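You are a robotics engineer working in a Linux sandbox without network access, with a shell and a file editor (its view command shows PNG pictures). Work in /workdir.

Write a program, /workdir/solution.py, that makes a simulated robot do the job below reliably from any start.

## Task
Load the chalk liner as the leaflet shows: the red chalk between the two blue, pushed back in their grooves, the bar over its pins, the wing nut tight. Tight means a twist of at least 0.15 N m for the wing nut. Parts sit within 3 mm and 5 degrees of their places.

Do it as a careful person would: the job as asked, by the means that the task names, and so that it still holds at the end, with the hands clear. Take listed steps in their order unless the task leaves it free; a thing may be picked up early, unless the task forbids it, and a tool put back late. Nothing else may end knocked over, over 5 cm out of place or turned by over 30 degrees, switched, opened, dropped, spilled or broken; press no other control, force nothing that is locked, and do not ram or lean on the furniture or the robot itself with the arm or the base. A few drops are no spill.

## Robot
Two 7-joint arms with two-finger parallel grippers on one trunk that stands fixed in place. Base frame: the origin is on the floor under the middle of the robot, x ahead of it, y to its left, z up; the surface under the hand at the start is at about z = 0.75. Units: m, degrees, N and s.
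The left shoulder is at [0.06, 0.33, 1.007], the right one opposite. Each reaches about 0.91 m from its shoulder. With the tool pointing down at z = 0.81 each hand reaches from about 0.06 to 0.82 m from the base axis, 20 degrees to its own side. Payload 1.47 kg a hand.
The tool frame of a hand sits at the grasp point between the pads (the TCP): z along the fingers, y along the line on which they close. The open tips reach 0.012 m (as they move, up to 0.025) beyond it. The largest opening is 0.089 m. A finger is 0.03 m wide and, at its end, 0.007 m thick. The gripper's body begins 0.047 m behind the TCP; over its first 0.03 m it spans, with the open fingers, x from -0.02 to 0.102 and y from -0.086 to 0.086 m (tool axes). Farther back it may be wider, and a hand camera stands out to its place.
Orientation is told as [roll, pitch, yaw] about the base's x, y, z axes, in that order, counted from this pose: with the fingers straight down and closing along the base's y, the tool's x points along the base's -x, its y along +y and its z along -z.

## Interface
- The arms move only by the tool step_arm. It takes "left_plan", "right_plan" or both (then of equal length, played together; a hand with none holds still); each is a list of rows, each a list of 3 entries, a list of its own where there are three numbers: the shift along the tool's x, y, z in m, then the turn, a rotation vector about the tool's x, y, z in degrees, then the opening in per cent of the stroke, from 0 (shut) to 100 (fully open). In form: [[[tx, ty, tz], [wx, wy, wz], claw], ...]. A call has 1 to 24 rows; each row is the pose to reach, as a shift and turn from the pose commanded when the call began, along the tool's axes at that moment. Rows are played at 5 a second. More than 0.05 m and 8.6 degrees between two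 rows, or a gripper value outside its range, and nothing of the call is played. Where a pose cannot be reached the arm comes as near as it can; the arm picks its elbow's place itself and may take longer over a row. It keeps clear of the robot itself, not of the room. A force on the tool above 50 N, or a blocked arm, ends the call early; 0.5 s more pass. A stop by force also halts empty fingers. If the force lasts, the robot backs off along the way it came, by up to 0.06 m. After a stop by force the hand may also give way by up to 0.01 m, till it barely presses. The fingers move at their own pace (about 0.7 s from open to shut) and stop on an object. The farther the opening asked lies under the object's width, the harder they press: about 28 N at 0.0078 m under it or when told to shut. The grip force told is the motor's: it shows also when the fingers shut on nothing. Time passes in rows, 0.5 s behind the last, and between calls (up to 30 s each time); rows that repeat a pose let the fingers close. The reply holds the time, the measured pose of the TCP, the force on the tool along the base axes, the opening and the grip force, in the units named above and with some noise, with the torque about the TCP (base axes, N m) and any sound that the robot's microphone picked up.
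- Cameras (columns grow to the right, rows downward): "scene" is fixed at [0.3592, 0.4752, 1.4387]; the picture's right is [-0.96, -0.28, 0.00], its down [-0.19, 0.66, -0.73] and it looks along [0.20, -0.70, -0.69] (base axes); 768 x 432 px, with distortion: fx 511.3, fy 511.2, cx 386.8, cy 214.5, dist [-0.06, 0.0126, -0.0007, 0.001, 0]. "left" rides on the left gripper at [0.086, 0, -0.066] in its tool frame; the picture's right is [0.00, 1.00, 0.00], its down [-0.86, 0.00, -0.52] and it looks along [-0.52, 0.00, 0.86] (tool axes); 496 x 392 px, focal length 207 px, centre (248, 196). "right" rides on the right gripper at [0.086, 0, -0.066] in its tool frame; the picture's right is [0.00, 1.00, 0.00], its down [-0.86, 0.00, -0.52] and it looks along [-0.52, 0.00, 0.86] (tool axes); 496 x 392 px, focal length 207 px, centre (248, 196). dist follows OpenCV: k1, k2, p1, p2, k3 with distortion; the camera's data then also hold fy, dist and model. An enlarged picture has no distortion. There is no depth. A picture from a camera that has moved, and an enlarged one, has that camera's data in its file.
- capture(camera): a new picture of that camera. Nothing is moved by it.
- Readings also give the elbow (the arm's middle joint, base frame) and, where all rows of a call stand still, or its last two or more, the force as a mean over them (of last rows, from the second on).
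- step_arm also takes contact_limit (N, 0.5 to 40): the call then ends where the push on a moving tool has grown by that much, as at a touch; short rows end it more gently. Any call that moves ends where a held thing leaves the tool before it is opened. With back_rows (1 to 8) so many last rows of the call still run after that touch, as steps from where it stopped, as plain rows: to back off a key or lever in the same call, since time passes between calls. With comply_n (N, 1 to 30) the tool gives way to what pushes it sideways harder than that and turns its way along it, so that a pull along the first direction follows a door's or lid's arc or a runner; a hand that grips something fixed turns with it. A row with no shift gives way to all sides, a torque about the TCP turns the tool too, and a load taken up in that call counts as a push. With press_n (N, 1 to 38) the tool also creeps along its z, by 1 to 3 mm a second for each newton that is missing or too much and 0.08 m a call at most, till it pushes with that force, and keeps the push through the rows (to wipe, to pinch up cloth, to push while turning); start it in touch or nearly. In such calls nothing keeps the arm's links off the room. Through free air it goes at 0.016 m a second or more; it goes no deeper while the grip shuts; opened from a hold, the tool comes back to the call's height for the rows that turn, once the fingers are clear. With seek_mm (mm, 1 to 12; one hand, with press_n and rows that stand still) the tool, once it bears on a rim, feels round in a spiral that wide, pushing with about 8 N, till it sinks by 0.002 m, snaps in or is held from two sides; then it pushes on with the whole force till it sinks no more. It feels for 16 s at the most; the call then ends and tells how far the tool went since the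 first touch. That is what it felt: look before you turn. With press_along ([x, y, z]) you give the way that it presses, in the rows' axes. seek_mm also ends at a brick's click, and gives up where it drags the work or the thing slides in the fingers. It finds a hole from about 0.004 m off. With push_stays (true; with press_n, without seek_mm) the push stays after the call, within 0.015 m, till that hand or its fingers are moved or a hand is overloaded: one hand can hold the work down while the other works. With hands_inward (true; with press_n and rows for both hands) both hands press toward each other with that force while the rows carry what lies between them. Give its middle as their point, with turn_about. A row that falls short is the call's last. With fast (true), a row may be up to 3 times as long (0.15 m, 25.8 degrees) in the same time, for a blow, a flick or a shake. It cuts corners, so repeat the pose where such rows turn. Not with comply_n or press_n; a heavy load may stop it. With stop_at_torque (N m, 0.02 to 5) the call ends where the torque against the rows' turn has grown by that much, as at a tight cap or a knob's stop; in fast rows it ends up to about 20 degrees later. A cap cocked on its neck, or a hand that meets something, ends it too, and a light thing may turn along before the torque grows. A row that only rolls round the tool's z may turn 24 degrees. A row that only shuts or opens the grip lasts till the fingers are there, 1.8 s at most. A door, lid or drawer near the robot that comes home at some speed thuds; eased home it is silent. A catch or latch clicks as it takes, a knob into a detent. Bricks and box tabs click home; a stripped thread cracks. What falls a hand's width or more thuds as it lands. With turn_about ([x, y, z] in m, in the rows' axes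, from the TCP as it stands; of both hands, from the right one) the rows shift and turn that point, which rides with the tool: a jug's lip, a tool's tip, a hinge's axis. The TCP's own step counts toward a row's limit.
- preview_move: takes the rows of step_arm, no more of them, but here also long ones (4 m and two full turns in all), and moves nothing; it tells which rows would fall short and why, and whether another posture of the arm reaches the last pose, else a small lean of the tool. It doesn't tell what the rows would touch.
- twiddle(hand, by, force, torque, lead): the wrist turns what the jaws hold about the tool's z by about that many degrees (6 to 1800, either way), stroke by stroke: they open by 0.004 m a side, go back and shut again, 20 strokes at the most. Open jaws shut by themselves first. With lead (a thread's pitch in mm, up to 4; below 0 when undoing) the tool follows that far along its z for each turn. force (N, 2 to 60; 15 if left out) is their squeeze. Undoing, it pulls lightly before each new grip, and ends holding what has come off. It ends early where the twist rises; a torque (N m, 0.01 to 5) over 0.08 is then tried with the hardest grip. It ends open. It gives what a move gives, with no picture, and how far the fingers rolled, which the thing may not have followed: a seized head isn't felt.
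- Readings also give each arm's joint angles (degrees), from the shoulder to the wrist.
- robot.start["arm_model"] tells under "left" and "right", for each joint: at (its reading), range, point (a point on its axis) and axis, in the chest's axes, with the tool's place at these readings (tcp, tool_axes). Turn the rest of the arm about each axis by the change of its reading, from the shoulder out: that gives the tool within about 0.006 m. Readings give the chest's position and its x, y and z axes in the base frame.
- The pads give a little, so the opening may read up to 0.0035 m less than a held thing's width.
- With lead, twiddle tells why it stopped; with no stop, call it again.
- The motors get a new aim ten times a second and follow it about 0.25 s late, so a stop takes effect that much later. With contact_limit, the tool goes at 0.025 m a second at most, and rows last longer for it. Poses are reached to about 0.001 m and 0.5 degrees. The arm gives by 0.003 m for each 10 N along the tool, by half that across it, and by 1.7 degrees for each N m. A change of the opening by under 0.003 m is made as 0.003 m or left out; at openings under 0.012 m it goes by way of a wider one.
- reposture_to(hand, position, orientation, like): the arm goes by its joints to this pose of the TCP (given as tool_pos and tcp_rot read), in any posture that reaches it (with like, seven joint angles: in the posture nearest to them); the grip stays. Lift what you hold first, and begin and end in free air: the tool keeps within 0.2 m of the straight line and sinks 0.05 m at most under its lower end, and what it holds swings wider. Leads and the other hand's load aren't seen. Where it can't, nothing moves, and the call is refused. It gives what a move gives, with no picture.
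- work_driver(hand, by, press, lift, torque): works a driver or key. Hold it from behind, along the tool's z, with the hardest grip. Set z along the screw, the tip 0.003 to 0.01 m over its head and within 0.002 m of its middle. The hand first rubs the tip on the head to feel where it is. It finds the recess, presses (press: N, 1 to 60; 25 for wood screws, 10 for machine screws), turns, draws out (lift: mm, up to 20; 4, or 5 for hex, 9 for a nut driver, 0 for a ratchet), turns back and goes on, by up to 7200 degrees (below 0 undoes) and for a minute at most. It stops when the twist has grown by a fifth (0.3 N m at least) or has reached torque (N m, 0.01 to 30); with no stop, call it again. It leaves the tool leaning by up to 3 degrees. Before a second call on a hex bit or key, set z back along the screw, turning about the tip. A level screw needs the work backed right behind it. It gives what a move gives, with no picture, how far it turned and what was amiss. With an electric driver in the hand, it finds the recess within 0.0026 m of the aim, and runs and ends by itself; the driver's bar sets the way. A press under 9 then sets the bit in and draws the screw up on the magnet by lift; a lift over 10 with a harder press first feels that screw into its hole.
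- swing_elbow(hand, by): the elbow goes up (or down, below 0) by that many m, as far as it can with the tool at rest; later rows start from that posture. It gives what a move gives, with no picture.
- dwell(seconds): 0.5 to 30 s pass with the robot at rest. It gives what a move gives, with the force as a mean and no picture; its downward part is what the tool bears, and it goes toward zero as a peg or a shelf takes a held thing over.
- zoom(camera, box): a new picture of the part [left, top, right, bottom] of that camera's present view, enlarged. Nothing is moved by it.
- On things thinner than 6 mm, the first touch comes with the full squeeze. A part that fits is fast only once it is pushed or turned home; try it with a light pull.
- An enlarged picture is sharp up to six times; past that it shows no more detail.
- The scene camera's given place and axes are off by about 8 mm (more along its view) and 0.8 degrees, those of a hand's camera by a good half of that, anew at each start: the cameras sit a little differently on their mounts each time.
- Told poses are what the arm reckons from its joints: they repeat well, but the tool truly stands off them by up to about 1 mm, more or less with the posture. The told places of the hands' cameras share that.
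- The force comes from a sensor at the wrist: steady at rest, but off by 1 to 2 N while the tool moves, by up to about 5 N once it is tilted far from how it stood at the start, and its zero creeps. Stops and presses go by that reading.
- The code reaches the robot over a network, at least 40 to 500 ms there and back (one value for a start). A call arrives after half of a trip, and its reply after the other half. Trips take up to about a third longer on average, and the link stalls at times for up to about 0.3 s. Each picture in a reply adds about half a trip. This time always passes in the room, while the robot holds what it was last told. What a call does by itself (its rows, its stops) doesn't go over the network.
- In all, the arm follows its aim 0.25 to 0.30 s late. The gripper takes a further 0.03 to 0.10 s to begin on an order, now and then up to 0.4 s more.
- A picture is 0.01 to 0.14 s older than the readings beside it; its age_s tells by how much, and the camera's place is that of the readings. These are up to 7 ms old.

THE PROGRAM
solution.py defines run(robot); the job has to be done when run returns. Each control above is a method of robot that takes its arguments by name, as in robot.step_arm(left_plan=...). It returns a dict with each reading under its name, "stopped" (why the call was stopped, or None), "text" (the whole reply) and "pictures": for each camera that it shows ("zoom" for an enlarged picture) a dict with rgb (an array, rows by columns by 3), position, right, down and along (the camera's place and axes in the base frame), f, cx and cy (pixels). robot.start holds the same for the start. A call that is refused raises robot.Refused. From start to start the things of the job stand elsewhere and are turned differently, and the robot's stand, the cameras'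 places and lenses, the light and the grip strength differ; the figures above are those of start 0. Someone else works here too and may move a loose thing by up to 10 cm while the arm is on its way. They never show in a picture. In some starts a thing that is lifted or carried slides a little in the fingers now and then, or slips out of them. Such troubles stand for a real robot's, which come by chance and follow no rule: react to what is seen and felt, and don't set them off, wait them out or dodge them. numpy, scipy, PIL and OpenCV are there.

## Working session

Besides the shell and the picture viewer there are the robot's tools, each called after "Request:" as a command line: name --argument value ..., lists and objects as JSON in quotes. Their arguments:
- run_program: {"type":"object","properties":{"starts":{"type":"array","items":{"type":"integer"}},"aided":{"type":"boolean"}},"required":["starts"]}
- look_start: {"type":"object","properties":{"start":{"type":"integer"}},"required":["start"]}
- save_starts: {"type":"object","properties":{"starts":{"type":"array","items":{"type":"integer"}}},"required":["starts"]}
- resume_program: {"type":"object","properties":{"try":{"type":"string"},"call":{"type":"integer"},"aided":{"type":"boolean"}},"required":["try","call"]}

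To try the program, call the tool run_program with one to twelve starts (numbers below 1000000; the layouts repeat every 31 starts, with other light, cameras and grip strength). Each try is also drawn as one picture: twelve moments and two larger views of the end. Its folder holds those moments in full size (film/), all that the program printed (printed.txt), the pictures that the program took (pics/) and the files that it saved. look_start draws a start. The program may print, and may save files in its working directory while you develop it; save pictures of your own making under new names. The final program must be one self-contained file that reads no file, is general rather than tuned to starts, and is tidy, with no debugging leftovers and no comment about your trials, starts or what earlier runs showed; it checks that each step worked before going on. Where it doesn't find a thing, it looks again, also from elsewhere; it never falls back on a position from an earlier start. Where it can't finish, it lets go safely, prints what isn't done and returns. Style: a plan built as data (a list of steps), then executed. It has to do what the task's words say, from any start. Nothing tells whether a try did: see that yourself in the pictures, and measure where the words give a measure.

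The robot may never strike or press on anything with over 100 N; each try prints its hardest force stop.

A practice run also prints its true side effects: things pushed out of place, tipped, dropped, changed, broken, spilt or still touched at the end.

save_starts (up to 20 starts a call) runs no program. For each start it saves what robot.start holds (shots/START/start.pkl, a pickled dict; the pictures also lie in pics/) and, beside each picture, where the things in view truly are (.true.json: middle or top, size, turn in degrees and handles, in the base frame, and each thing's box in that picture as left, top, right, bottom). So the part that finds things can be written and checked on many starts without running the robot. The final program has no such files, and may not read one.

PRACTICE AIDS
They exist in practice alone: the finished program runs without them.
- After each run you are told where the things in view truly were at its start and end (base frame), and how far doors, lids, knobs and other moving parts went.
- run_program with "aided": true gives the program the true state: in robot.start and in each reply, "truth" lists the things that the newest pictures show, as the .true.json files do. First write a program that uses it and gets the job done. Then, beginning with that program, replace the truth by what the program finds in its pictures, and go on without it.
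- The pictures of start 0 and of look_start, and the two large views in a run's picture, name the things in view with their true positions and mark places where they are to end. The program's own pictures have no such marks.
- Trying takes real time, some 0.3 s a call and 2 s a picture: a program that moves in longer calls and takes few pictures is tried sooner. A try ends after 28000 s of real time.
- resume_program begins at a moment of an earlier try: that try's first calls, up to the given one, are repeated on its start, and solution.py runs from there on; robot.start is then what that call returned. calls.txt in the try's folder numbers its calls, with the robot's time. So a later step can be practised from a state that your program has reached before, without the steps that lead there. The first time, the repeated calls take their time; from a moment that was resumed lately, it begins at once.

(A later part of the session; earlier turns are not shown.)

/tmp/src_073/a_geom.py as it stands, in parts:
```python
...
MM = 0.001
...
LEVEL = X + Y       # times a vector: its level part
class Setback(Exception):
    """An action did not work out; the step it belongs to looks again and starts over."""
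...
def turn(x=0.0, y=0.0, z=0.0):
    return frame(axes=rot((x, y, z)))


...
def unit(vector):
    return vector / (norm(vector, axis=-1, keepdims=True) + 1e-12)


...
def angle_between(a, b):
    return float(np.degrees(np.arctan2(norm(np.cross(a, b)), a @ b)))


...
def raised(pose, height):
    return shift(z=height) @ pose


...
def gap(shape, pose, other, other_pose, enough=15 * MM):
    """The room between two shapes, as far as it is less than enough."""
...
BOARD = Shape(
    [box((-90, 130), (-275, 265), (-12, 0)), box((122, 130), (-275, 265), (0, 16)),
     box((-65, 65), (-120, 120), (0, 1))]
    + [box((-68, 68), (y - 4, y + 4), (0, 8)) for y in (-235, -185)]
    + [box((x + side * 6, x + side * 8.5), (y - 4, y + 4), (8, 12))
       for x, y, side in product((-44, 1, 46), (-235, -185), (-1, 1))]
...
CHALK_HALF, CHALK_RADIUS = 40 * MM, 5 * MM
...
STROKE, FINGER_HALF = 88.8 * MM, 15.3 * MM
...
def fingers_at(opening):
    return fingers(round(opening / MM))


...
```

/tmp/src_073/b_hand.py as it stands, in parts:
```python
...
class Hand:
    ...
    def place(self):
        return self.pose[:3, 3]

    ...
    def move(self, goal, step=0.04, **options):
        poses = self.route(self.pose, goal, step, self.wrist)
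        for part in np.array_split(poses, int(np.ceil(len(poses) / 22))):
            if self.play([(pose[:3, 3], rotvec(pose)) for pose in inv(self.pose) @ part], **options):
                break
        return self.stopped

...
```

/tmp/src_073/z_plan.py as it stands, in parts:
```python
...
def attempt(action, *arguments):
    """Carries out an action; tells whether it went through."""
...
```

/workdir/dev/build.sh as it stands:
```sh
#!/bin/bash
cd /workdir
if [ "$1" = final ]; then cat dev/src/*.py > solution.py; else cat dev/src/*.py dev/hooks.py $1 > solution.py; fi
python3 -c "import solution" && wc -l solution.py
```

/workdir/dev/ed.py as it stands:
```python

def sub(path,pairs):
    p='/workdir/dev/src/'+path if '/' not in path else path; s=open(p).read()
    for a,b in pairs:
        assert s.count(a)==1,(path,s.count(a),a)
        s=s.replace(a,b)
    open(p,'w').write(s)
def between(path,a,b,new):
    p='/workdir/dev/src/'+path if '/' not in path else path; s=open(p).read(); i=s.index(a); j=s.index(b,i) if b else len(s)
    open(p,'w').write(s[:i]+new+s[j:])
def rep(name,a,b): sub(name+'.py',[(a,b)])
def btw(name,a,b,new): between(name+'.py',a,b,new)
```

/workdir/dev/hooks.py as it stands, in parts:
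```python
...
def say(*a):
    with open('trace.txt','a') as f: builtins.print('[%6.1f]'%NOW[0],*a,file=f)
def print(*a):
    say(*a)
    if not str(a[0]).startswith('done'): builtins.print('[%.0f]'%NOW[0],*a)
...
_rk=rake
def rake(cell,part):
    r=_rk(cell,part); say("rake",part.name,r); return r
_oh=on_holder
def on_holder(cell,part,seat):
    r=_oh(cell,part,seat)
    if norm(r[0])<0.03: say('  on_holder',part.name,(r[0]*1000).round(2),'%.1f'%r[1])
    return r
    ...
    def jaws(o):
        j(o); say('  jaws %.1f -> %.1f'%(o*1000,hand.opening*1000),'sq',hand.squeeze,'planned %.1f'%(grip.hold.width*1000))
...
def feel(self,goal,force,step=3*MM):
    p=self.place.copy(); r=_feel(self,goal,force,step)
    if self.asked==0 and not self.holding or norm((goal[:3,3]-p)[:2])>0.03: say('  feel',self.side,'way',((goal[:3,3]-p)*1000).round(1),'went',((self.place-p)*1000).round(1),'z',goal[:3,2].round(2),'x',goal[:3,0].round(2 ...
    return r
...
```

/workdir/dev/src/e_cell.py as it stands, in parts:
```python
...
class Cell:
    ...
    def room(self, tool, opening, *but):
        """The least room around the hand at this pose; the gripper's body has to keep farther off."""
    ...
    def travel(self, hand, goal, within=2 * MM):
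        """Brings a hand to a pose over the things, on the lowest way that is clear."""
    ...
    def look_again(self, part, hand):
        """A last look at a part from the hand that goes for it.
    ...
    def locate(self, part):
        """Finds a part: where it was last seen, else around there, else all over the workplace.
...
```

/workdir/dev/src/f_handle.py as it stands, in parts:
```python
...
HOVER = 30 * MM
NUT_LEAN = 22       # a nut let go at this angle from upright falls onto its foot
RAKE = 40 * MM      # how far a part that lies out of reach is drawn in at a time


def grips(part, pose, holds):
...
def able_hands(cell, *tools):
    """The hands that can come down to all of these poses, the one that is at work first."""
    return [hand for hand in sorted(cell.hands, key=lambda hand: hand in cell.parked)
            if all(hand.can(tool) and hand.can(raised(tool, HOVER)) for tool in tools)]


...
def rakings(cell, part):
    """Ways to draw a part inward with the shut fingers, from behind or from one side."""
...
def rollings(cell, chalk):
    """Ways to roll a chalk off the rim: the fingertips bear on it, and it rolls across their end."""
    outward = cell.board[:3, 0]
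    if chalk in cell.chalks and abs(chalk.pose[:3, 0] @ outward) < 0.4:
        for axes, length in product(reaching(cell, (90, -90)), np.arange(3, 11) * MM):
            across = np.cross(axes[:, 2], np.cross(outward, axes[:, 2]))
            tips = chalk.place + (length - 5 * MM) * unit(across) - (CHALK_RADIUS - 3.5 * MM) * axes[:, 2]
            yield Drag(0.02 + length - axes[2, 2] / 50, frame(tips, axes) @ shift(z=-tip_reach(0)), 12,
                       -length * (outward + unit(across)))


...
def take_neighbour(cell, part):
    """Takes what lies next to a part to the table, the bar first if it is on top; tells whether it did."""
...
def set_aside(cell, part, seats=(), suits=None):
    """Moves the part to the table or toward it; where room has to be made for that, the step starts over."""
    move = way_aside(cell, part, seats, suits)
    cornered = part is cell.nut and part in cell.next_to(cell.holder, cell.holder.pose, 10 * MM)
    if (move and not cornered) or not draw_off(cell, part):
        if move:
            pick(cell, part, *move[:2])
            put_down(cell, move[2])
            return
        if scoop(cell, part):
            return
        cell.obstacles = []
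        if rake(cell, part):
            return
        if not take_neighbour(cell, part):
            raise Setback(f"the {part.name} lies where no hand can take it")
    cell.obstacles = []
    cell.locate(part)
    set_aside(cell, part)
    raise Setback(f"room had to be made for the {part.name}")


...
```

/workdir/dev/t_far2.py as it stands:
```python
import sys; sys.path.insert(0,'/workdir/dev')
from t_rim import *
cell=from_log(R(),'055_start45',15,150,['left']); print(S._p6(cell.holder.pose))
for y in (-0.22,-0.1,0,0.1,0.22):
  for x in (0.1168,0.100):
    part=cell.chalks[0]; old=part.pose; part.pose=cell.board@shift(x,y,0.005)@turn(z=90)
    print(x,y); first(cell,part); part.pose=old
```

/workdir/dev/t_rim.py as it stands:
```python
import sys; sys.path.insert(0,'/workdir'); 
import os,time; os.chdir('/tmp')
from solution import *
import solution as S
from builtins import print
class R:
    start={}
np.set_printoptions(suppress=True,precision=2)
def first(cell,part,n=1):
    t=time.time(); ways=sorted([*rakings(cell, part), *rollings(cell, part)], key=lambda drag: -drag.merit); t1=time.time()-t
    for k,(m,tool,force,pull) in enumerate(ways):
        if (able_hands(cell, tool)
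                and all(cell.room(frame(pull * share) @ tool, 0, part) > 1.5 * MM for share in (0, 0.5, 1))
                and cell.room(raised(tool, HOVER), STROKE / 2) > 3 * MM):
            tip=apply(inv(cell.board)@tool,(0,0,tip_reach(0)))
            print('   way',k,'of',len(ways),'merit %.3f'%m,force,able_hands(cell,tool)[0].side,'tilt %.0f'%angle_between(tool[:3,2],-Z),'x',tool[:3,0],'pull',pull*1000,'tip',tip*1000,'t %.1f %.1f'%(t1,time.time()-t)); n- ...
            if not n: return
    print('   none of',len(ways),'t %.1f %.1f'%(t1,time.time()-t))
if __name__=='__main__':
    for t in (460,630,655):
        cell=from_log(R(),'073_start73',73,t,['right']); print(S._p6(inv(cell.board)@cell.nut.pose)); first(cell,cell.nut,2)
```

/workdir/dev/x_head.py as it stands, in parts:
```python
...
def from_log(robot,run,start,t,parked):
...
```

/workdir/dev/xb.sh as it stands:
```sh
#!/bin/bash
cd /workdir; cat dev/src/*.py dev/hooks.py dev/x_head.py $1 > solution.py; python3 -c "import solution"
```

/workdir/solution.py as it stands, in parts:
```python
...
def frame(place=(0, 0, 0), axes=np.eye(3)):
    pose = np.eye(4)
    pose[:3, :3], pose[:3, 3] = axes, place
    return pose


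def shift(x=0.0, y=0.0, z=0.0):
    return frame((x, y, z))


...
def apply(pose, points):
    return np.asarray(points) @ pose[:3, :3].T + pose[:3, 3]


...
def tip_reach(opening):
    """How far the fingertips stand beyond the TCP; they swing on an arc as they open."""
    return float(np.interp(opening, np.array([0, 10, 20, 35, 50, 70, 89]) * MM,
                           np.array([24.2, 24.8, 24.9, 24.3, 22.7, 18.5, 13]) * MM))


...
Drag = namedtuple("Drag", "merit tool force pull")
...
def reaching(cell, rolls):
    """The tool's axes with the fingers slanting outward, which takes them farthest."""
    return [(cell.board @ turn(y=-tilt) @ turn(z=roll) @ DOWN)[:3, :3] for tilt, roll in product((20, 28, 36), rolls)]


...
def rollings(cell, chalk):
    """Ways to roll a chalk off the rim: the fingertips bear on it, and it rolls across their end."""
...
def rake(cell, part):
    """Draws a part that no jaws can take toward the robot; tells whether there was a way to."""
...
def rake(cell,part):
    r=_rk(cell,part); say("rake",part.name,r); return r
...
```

```bash
cd /workdir; cat > /tmp/e7.py <<'EOF'
import sys; sys.path.insert(0,'/workdir/dev')
from ed import *
rep('f_handle','''            tips = chalk.place + (length - 5 * MM) * unit(across) - (CHALK_RADIUS - 3.5 * MM) * axes[:, 2]
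''','''            tips = chalk.place + (length - 5 * MM) * unit(across) - CHALK_RADIUS * axes[:, 2] - 3.5 * MM * Z
''')
rep('f_handle','0, part) > 1.5 * MM for share in (0, 0.5, 1))','0, part) > 1.2 * MM for share in (0, 0.5, 1))')
EOF
python3 /tmp/e7.py; sed -i 's/> 1.5 \* MM/> 1.2 * MM/' dev/t_rim.py; cat > dev/x20.py <<'EOF'
def _run(robot):
    cell=from_log(robot,'073_start73',73,460,['right'])
    for k in range(8):
        def go():
            for _ in range(8):
                cell.locate(cell.nut)
                if cell.nut.place[0]<0.7: return
                set_aside(cell,cell.nut)
            raise Setback('still there')
        if attempt(go): break
        attempt(make_safe,cell)
EOF
dev/xb.sh dev/x20.py; sed -i 's/(0.1168,0.100)/(0.1168,0.113)/' dev/t_far2.py; timeout 500 python3 dev/t_far2.py
```

```text
724.3 -124.5 763.5 -0.1 -0.2 0.2
0.1168 -0.22
   way 4300 of 10086 merit 0.043 12 right tilt 20 x [ 0. -1. -0.] pull [-7.76 -0.01 -1.37] tip [ 114.15 -220.      5.86] t 8.6 13.1
0.113 -0.22
   way 2950 of 7804 merit 0.047 12 right tilt 20 x [ 0. -1. -0.] pull [-15.52  -0.02  -2.74] tip [ 114.11 -220.      7.22] t 8.1 11.4
0.1168 -0.1
   way 4300 of 10086 merit 0.043 12 right tilt 20 x [ 0. -1. -0.] pull [-7.76 -0.01 -1.37] tip [ 114.15 -100.      5.86] t 8.8 12.8
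0.113 -0.1
   way 3909 of 10086 merit 0.047 12 right tilt 20 x [ 0. -1. -0.] pull [-15.52  -0.02  -2.74] tip [ 114.11 -100.      7.22] t 8.3 12.4
0.1168 0
   none of 7249 t 6.3 12.4
0.113 0
   way 6856 of 7249 merit 0.003 2.5 right tilt 28 x [-0.  1. -0.] pull [-28.24 -28.33  -0.  ] tip [114.21  58.     5.29] t 6.1 12.4
0.1168 0.1
   none of 1940 t 1.8 2.7
0.113 0.1
   none of 2612 t 2.5 3.9
0.1168 0.22
   none of 48 t 2.7 2.8
0.113 0.22
   none of 48 t 3.2 3.3
```

Request:
resume_program --try "073_start73" --call 314 --aided true

```text
start 73: the program ran to its end; ended at 522 s after 34 calls; force stops 0; side effects: none; picture: runs/076_start73/film.png
truly, at the start (base frame, m): blue chalk middle [0.676, -0.335, 0.775], turned -90.0 degrees; red chalk middle [0.631, -0.335, 0.775], turned -90.0 degrees; blue chalk middle [0.721, -0.335, 0.775], turned -90.0 degrees; clamp bar middle [0.67, 0.07, 0.774], turned 180.0 degrees; wing nut middle [0.765, 0.07, 0.771], turned -90.0 degrees; liner holder middle [0.675, -0.108, 0.781], turned 180.0 degrees
truly, at the end (base frame, m): blue chalk middle [0.71, -0.186, 0.778], turned 90.0 degrees; red chalk middle [0.675, -0.186, 0.778], turned 90.0 degrees; blue chalk middle [0.641, -0.186, 0.778], turned 90.0 degrees; clamp bar middle [0.675, -0.147, 0.787], turned 180.0 degrees; wing nut middle [0.514, 0.019, 0.756], turned -94.0 degrees; liner holder middle [0.675, -0.106, 0.781], turned -180.0 degrees; stationery drawer middle [0.464, -0.05, 0.637], slid to 0.0 (shut 0.0, open 0.27); liner parts board middle [0.695, -0.13, 0.764], turned -90.0 degrees; index card middle [0.76, 0.27, 0.751], turned -87.0 degrees; rubber stamp middle [0.86, 0.28, 0.789], turned -85.0 degrees; liner leaflet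 middle [0.926, -0.083, 0.883], turned -87.0 degrees
truly, parts that move: stationery drawer slides from 0 (shut) to 270 (open) mm: 0 at the start, 0 to 0 on the way, 0 at the end
```

```bash
cd /workdir; r=$(ls -d runs/*/ | tail -1); echo $r; grep "confirm\|pick\|jaws\|setback" $r/trace.txt | cut -c1-130 | head -60
```

```text
runs/076_start73/
[ 458.4]   confirm wing nut #0 True best 0.77 780.9 67.3 772.3 90.9 90.6 52.4
[ 489.4]   confirm wing nut #3 True best 0.59 777.1 63.9 769.0 78.0 67.2 86.3
[ 489.4] pick wing nut left cost 4.08 w 34.0 tool [770.8  65.3 790.8] z [ 0.21  0.   -0.98] x [-0.98  0.   -0.21] held -1.6 -1.4 2
[ 506.3]   jaws 0.0 -> 22.4 sq 23.6 planned 34.0
[ 522.1]   confirm wing nut #6 True best 0.54 505.9 19.1 757.0 82.1 58.0 78.3
```

```bash
cd /workdir; cat > /tmp/e8.py <<'EOF'
import sys; sys.path.insert(0,'/workdir/dev')
from ed import *
btw('f_handle','def rollings(cell, chalk):','def rake(cell, part):','''def rollings(cell, part):
    """Ways to roll a chalk off the rim: the fingertips bear on it, and it rolls across their end."""
    outward = cell.board[:3, 0]
    if part in cell.chalks and abs(part.pose[:3, 0] @ outward) < 0.4:
        for axes, length, along in product(reaching(cell, (90, -90)), np.arange(3, 11) * MM, (0, 25 * MM, -25 * MM)):
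            across = unit(np.cross(axes[:, 2], np.cross(outward, axes[:, 2])))
            touch = apply(part.pose, along * X) - CHALK_RADIUS * axes[:, 2]
            tool = frame(touch + (length - 5 * MM) * across - 3.5 * MM * Z, axes) @ shift(z=-tip_reach(0))
            yield Drag(0.02 + length - axes[2, 2] / 50 - abs(along) / 5, tool, 12, -length * (outward + across))


''')
EOF
python3 /tmp/e8.py; dev/xb.sh dev/x20.py; sed -i 's/(-0.22,-0.1,0,0.1,0.22)/(-0.1,0,0.05,0.1)/; s/(0.1168,0.113)/(0.1168,)/' dev/t_far2.py; timeout 300 python3 dev/t_far2.py; dev/build.sh final; awk 'length>120' solution.py; python3 -m pyflakes solution.py 2>/dev/null; md5sum solution.py; rm -rf /tmp/src_077; cp -r dev/src /tmp/src_077; sed -n '/^def scoop/,/^def on_holder/p' solution.py
```

```text
724.3 -124.5 763.5 -0.1 -0.2 0.2
0.1168 -0.1
   way 4308 of 10182 merit 0.043 12 right tilt 20 x [ 0. -1. -0.] pull [-7.76 -0.01 -1.37] tip [ 114.15 -100.      5.86] t 8.2 12.1
0.1168 0
   none of 7345 t 5.6 11.3
0.1168 0.05
   none of 5384 t 3.6 6.8
0.1168 0.1
   none of 2036 t 1.6 2.6
2165 solution.py
fe92ddf4c7710f9ffb2aada3fca93c80  solution.py
def scoop(cell, part):
    """Takes a part that offers no proper hold to the table, between jaws from any side that has room.

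    Tells whether there was such a side.  Wide, slanting or shallow jaws may only squeeze the part out,
    so they get their chance every other time.
    """
    holds, middle = [], part.feet.mean(axis=0)
    depths, leeway = ((5.2, 3.5, 2, 0.8), 3.4) if next(cell.bold) else ((5.2, 3.5), 2.5)
    for yaw in range(0, 180, 10):
        line = rot(Z * yaw)[:, 0] @ part.pose[:3, :3]
        along = (part.shape.points - middle) @ line
        width = np.ptp(along)
        if width < 70 * MM:
            holds.append(Hold(middle + line * (along.max() - width / 2), line, width, width, depths,
                              width / (20 * MM), leans=(0,)))
    ways = grips(part, part.pose, holds)
    for grip in ways:
        if grip.cost < ways[0].cost + leeway and able_hands(cell, grip.tool) and free(cell, [part], grip, grip.tool):
            hand = able_hands(cell, grip.tool)[0]
            held = straddle(cell, part, hand, grip)
            shut(hand, part, grip, 2 * MM)
            lift(cell, Load(hand, part, held, grip))
            carry_to_table(cell)
            set_down(cell)
            return True
    return False


def reaching(cell, rolls):
    """The tool's axes with the fingers slanting outward, which takes them farthest."""
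    return [(cell.board @ turn(y=-tilt) @ turn(z=roll) @ DOWN)[:3, :3] for tilt, roll in product((20, 28, 36), rolls)]


def rakings(cell, part):
    """Ways to draw a part inward with the shut fingers, from behind or from one side."""
    def distances(places):
        return claw.distance(((points - places[:, None]) @ axes).reshape(-1, 3), 4 * MM).reshape(-1, len(points))

    claw, points = fingers_at(0), apply(part.pose, part.shape.at[::1 + len(part.shape.at) // 300])
    pulls = [pull for pull in (-RAKE * (cell.board @ turn(z=yaw))[:3, 0] for yaw in (0, 22, -22, 45, -45, 65, -65))
             if all(gap(part.shape, frame(pull * share + 3 * MM * Z) @ part.pose, *thing) > MM
                    for share, thing in product((0.3, 0.6, 1), cell.things(part)))]
    spots = box(*(np.arange(along.min() - 20 * MM, along.max() + 20 * MM, 2 * MM) for along in points.T[:2]),
                part.bottom(part.pose) + np.array([2, 6]) * MM)
    for axes in reaching(cell, (180, 135, -135, 90, -90, 60, -60)):
        corners = claw.points @ axes.T
        edge = corners[corners[:, 2] < corners[:, 2].min() + 0.5 * MM].mean(axis=0)
        if able_hands(cell, frame(part.place - edge, axes)):
            places = spots[np.abs(distances(spots - edge).min(axis=1) - 2.5 * MM) < MM] - edge
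            behind = (distances(places - RAKE / 4 * cell.board[:3, 0]) < -MM).mean(axis=1)
            for pull in pulls:
                for place, hooked, caught in zip(places, behind, distances(places + pull / 5) < -1.2 * MM):
                    if caught.mean() > 0.005:
                        miss = norm(np.cross(points[caught].mean(axis=0) - part.place, unit(pull))[2])
                        merit = (caught.mean() / 3 + hooked) * -pull[0] / (miss + 15 * MM)
                        yield Drag(merit, frame(place, axes), 2.5, pull)


def rollings(cell, part):
    """Ways to roll a chalk off the rim: the fingertips bear on it, and it rolls across their end."""
    outward = cell.board[:3, 0]
    if part in cell.chalks and abs(part.pose[:3, 0] @ outward) < 0.4:
        for axes, length, along in product(reaching(cell, (90, -90)), np.arange(3, 11) * MM, (0, 25 * MM, -25 * MM)):
            across = unit(np.cross(axes[:, 2], np.cross(outward, axes[:, 2])))
            touch = apply(part.pose, along * X) - CHALK_RADIUS * axes[:, 2]
            tool = frame(touch + (length - 5 * MM) * across - 3.5 * MM * Z, axes) @ shift(z=-tip_reach(0))
            yield Drag(0.02 + length - axes[2, 2] / 50 - abs(along) / 5, tool, 12, -length * (outward + across))


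def rake(cell, part):
    """Draws a part that no jaws can take toward the robot; tells whether there was a way to."""
    for _, tool, force, pull in sorted([*rakings(cell, part), *rollings(cell, part)], key=lambda drag: -drag.merit):
        if (able_hands(cell, tool)
                and all(cell.room(frame(pull * share) @ tool, 0, part) > 1.2 * MM for share in (0, 0.5, 1))
                and cell.room(raised(tool, HOVER), STROKE / 2) > 3 * MM):
            hand = able_hands(cell, tool)[0]
            hand.asked, before = STROKE / 2, part.place
            cell.travel(hand, raised(tool, HOVER))
            cell.look_again(part, hand)
            tool = frame((part.place - before) * LEVEL) @ tool
            hand.jaws(0)
            hand.go(tool @ shift(z=-20 * MM), 0.7 * MM)
            hand.feel(tool, force, step=2 * MM)
            hand.feel(frame(pull) @ hand.pose, 2 * force)
            hand.move(raised(hand.pose, HOVER), 10 * MM)
            part.pose = frame(pull / 2) @ part.pose
            return True
    return False


def on_holder(cell, part, seat):
```

```bash
cd /workdir; cat > /tmp/e9.py <<'EOF'
import sys; sys.path.insert(0,'/workdir/dev')
from ed import *
rep('f_handle','''    outward = cell.board[:3, 0]
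    if part in cell.chalks and abs(part.pose[:3, 0] @ outward) < 0.4:
''','''    outward, on_board = cell.board[:3, 0], inv(cell.board) @ part.pose
    if part in cell.chalks and on_board[0, 3] > BOARD.high[0] - RAKE and abs(on_board[0, 0]) < 0.4:
''')
btw('f_handle','def rake(cell, part):','def on_holder(cell, part, seat):','''def best_drag(cell, part):
    """The best way to draw the part inward for which a hand has the reach and the room, or None."""
    for drag in sorted([*rakings(cell, part), *rollings(cell, part)], key=lambda drag: -drag.merit):
        if (able_hands(cell, drag.tool)
                and all(cell.room(frame(drag.pull * share) @ drag.tool, 0, part) > 1.2 * MM for share in (0, 0.5, 1))
                and cell.room(raised(drag.tool, HOVER), STROKE / 2) > 3 * MM):
            return drag
    return None


def rake(cell, part, drag):
    """Draws a part that no jaws can take toward the robot."""
    hand = able_hands(cell, drag.tool)[0]
    hand.asked, before = STROKE / 2, part.place
    cell.travel(hand, raised(drag.tool, HOVER))
    cell.look_again(part, hand)
    tool = frame((part.place - before) * LEVEL) @ drag.tool
    hand.jaws(0)
    hand.go(tool @ shift(z=-20 * MM), 0.7 * MM)
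    hand.feel(tool, drag.force, step=2 * MM)
    hand.feel(frame(drag.pull) @ hand.pose, 2 * drag.force)
    hand.move(raised(hand.pose, HOVER), 10 * MM)
    part.pose = frame(drag.pull * LEVEL / 2) @ part.pose


''')
rep('f_handle','''        if rake(cell, part):
            return
        if not take_neighbour(cell, part):
            raise Setback(f"the {part.name} lies where no hand can take it")
''','''        drag = best_drag(cell, part)
        if (drag and drag.merit > FAIR_DRAG) or not take_neighbour(cell, part):
            if not drag:
                raise Setback(f"the {part.name} lies where no hand can take it")
            rake(cell, part, drag)
            return
''')
rep('f_handle','''is drawn in at a time
''','''is drawn in at a time
FAIR_DRAG = 0.02    # with less merit than this the fingers only graze the part
''')
rep('f_handle','yield Drag(0.02 + length','yield Drag(FAIR_DRAG + length')
sub('/workdir/dev/hooks.py',[('''def rake(cell,part):
    r=_rk(cell,part); say("rake",part.name,r); return r''','''def rake(cell,part,drag):
    say("rake",part.name,'merit %.3f'%drag.merit,drag.force); _rk(cell,part,drag)''')])
EOF
python3 /tmp/e9.py; dev/xb.sh dev/x20.py; cat > /tmp/t3.py <<'EOF'
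import sys; sys.path.insert(0,'/workdir/dev')
from t_rim import *
cell=from_log(R(),'055_start45',15,150,['left'])
for y in (0,0.1):
    part=cell.chalks[0]; part.pose=cell.board@shift(0.1168,y,0.005)@turn(z=90)
    for d in sorted(rollings(cell,part),key=lambda d:-d.merit):
        if norm(d.pull)<0.008 and able_hands(cell,d.tool):
            print(y,'%.0f'%angle_between(d.tool[:3,2],-Z),d.tool[:3,0].round(),'%.1f'%(norm(d.pull)*1000),'%.0f'%(d.tool[1,3]*1000),[round(cell.room(frame(d.pull*s)@d.tool,0,part)*1000,1) for s in (0,1)],'rim %.1f'%(gap(fingers_at(0),d.tool,BOARD,cell.board)*1000),round(cell.room(raised(d.tool,HOVER),STROKE/2)*1000,1))
EOF
python3 /tmp/t3.py | head -40
```

```text
0 28 [ 0. -1. -0.] 7.8 -125 [np.float64(-8.4), np.float64(-14.2)] rim 2.2 9.4
0 28 [-0.  1. -0.] 7.8 -125 [np.float64(-8.4), np.float64(-14.2)] rim 2.2 9.4
0 28 [ 0. -1. -0.] 5.8 -125 [np.float64(-9.4), np.float64(-14.2)] rim 1.7 9.2
0 28 [-0.  1. -0.] 5.8 -125 [np.float64(-9.4), np.float64(-14.2)] rim 1.7 9.2
0 36 [ 0. -1. -0.] 7.6 -125 [np.float64(-19.2), np.float64(-1.5)] rim 0.8 -2.5
0 36 [-0.  1. -0.] 7.6 -125 [np.float64(-16.3), np.float64(-1.5)] rim 0.8 -2.5
0 36 [ 0. -1. -0.] 5.7 -125 [np.float64(-19.4), np.float64(-1.5)] rim 0.3 -2.9
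0 36 [-0.  1. -0.] 5.7 -125 [np.float64(-16.3), np.float64(-1.5)] rim 0.3 -2.9
0 20 [ 0. -1. -0.] 7.9 -150 [np.float64(1.3), np.float64(-2.3)] rim 1.3 15.0
0 20 [-0.  1. -0.] 7.9 -150 [np.float64(1.3), np.float64(-2.3)] rim 1.3 15.0
0 20 [ 0. -1. -0.] 5.9 -150 [np.float64(1.5), np.float64(-2.2)] rim 2.2 15.0
0 20 [-0.  1. -0.] 5.9 -150 [np.float64(1.5), np.float64(-2.2)] rim 2.2 15.0
0 28 [ 0. -1. -0.] 7.8 -100 [np.float64(-8.4), np.float64(-14.2)] rim 2.2 9.4
0 28 [ 0. -1. -0.] 7.8 -150 [np.float64(-8.4), np.float64(-14.2)] rim 2.2 9.4
0 28 [-0.  1. -0.] 7.8 -100 [np.float64(-0.7), np.float64(-0.9)] rim 2.2 9.8
0 28 [-0.  1. -0.] 7.8 -150 [np.float64(-8.4), np.float64(-14.2)] rim 2.2 9.4
0 28 [ 0. -1. -0.] 5.8 -100 [np.float64(-9.4), np.float64(-14.2)] rim 1.7 9.2
0 28 [ 0. -1. -0.] 5.8 -150 [np.float64(-9.4), np.float64(-14.2)] rim 1.7 9.2
0 28 [-0.  1. -0.] 5.8 -100 [np.float64(-0.7), np.float64(-0.9)] rim 1.7 9.8
0 28 [-0.  1. -0.] 5.8 -150 [np.float64(-9.4), np.float64(-14.2)] rim 1.7 9.2
0 36 [ 0. -1. -0.] 7.6 -100 [np.float64(-19.2), np.float64(-1.5)] rim 0.8 -2.5
0 36 [ 0. -1. -0.] 7.6 -150 [np.float64(-16.7), np.float64(-1.5)] rim 0.8 -2.5
0 36 [-0.  1. -0.] 7.6 -100 [np.float64(-11.1), np.float64(-1.5)] rim 0.8 8.7
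0 36 [-0.  1. -0.] 7.6 -150 [np.float64(-19.2), np.float64(-1.5)] rim 0.8 -2.5
0 36 [ 0. -1. -0.] 5.7 -100 [np.float64(-19.4), np.float64(-1.5)] rim 0.3 -2.9
0 36 [ 0. -1. -0.] 5.7 -150 [np.float64(-16.7), np.float64(-1.5)] rim 0.3 -2.9
0 36 [-0.  1. -0.] 5.7 -100 [np.float64(-11.6), np.float64(-1.5)] rim 0.3 8.7
0 36 [-0.  1. -0.] 5.7 -150 [np.float64(-19.4), np.float64(-1.5)] rim 0.3 -2.9
0.1 36 [ 0. -1. -0.] 7.6 -25 [np.float64(-11.1), np.float64(-1.5)] rim 0.8 1.7
0.1 36 [-0.  1. -0.] 7.6 -25 [np.float64(-10.9), np.float64(-1.5)] rim 0.8 11.9
0.1 36 [ 0. -1. -0.] 5.7 -25 [np.float64(-11.6), np.float64(-1.5)] rim 0.3 1.7
0.1 36 [-0.  1. -0.] 5.7 -25 [np.float64(-11.5), np.float64(-1.5)] rim 0.3 11.6
0.1 28 [ 0. -1. -0.] 7.8 -50 [np.float64(-8.4), np.float64(-14.2)] rim 2.2 9.4
0.1 28 [-0.  1. -0.] 7.8 -50 [np.float64(2.2), np.float64(0.3)] rim 2.2 15.0
0.1 28 [ 0. -1. -0.] 5.8 -50 [np.float64(-9.4), np.float64(-14.2)] rim 1.7 9.2
0.1 28 [-0.  1. -0.] 5.8 -50 [np.float64(1.7), np.float64(0.3)] rim 1.7 15.0
0.1 36 [ 0. -1. -0.] 7.6 0 [np.float64(-11.0), np.float64(-1.5)] rim 0.8 11.9
0.1 36 [ 0. -1. -0.] 7.6 -50 [np.float64(-19.2), np.float64(-1.5)] rim 0.8 -2.5
0.1 36 [-0.  1. -0.] 7.6 0 [np.float64(-7.3), np.float64(-1.5)] rim 0.8 11.9
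0.1 36 [-0.  1. -0.] 7.6 -50 [np.float64(-11.0), np.float64(-1.5)] rim 0.8 11.9
```

```bash
cd /workdir; cat > dev/x20.py <<'EOF'
def _run(robot):
    cell=from_log(robot,'070_start67',67,321,['left'])
    for k in range(3):
        if attempt(seat_chalk,cell,2): break
        attempt(make_safe,cell)
EOF
dev/xb.sh dev/x20.py
```

```text
(no output)
```

Request:
resume_program --try "070_start67" --call 152 --aided true

```text
start 67: the program ran to its end; ended at 487 s after 69 calls; force stops 0; side effects: none; picture: runs/077_start67/film.png
truly, at the start (base frame, m): blue chalk middle [0.676, -0.335, 0.775], turned -90.0 degrees; red chalk middle [0.631, -0.335, 0.775], turned -90.0 degrees; blue chalk middle [0.721, -0.335, 0.775], turned -90.0 degrees; clamp bar middle [0.67, 0.07, 0.774], turned 180.0 degrees; wing nut middle [0.765, 0.07, 0.771], turned -90.0 degrees
truly, at the end (base frame, m): blue chalk middle [0.676, -0.335, 0.775], turned -90.0 degrees; red chalk middle [0.631, -0.335, 0.775], turned -90.0 degrees; blue chalk middle [0.71, -0.187, 0.778], turned 90.0 degrees; liner holder middle [0.675, -0.107, 0.781], turned -180.0 degrees; liner parts board middle [0.695, -0.13, 0.764], turned -90.0 degrees; liner leaflet middle [0.926, -0.148, 0.883], turned -92.0 degrees; stationery drawer middle [0.464, -0.05, 0.637], slid to 0.0 (shut 0.0, open 0.27); white-clipped folder middle [0.845, -0.595, 0.763], turned -98.0 degrees; manila folder middle [0.829, -0.608, 0.757], turned -97.0 degrees; white-clipped folder cover middle [0.839, -0.608, 0.766], turned to -0.0 degrees (shut 0.0, open 182.0); document envelope middle [1.094, -0.334, 0.935], turned -88.0 degrees
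truly, parts that move: white-clipped folder cover turns from 0 (shut) to 182 (open) degrees: -0 at the start, -0 to -0 on the way, -0 at the end; manila folder cover turns from 0 (shut) to 182 (open) degrees: -0 at the start, -0 to -0 on the way, -0 at the end; navy folder cover turns from 0 (shut) to 182 (open) degrees: -0 at the start, -0 to -0 on the way, -0 at the end; stationery drawer slides from 0 (shut) to 270 (open) mm: 0 at the start, 0 to 0 on the way, 0 at the end
```

```bash
cd /workdir; r=$(ls -d runs/*/ | tail -1); echo $r; grep "confirm\|pick\|jaws\|setback\|rake" $r/trace.txt | cut -c1-130 | head -40; dev/build.sh final; awk 'length>120' solution.py; md5sum solution.py; rm -rf /tmp/src_077; cp -r dev/src /tmp/src_077
```

```text
runs/077_start67/
[ 322.7]   confirm blue chalk #0 True best 0.57 790.2 -312.2 767.0 -0.1 0.1 90.5
[ 322.7] rake blue chalk merit 0.045 12
[ 365.9]   confirm blue chalk #2 True best 0.74 785.1 -312.5 766.9 -0.1 0.1 90.5
[ 365.9] rake blue chalk merit 0.049 12
[ 404.0]   confirm blue chalk #4 True best 0.74 775.6 -312.2 766.9 -0.2 0.2 90.4
[ 404.0] rake blue chalk merit 0.061 2.5
[ 444.4]   confirm blue chalk #7 True best 0.75 761.4 -319.3 766.9 -0.1 0.1 89.7
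[ 444.4] pick blue chalk right cost 0.58 w 10.0 tool [ 761.5 -285.3  788.5] z [ 0.  0. -1.] x [-0.01 -1.    0.  ] held 34.0 0.0 21
[ 457.5]   jaws 4.5 -> 10.0 sq 18.5 planned 10.0
2172 solution.py
a11b6280202a557dd00abed871c9f065  solution.py
```

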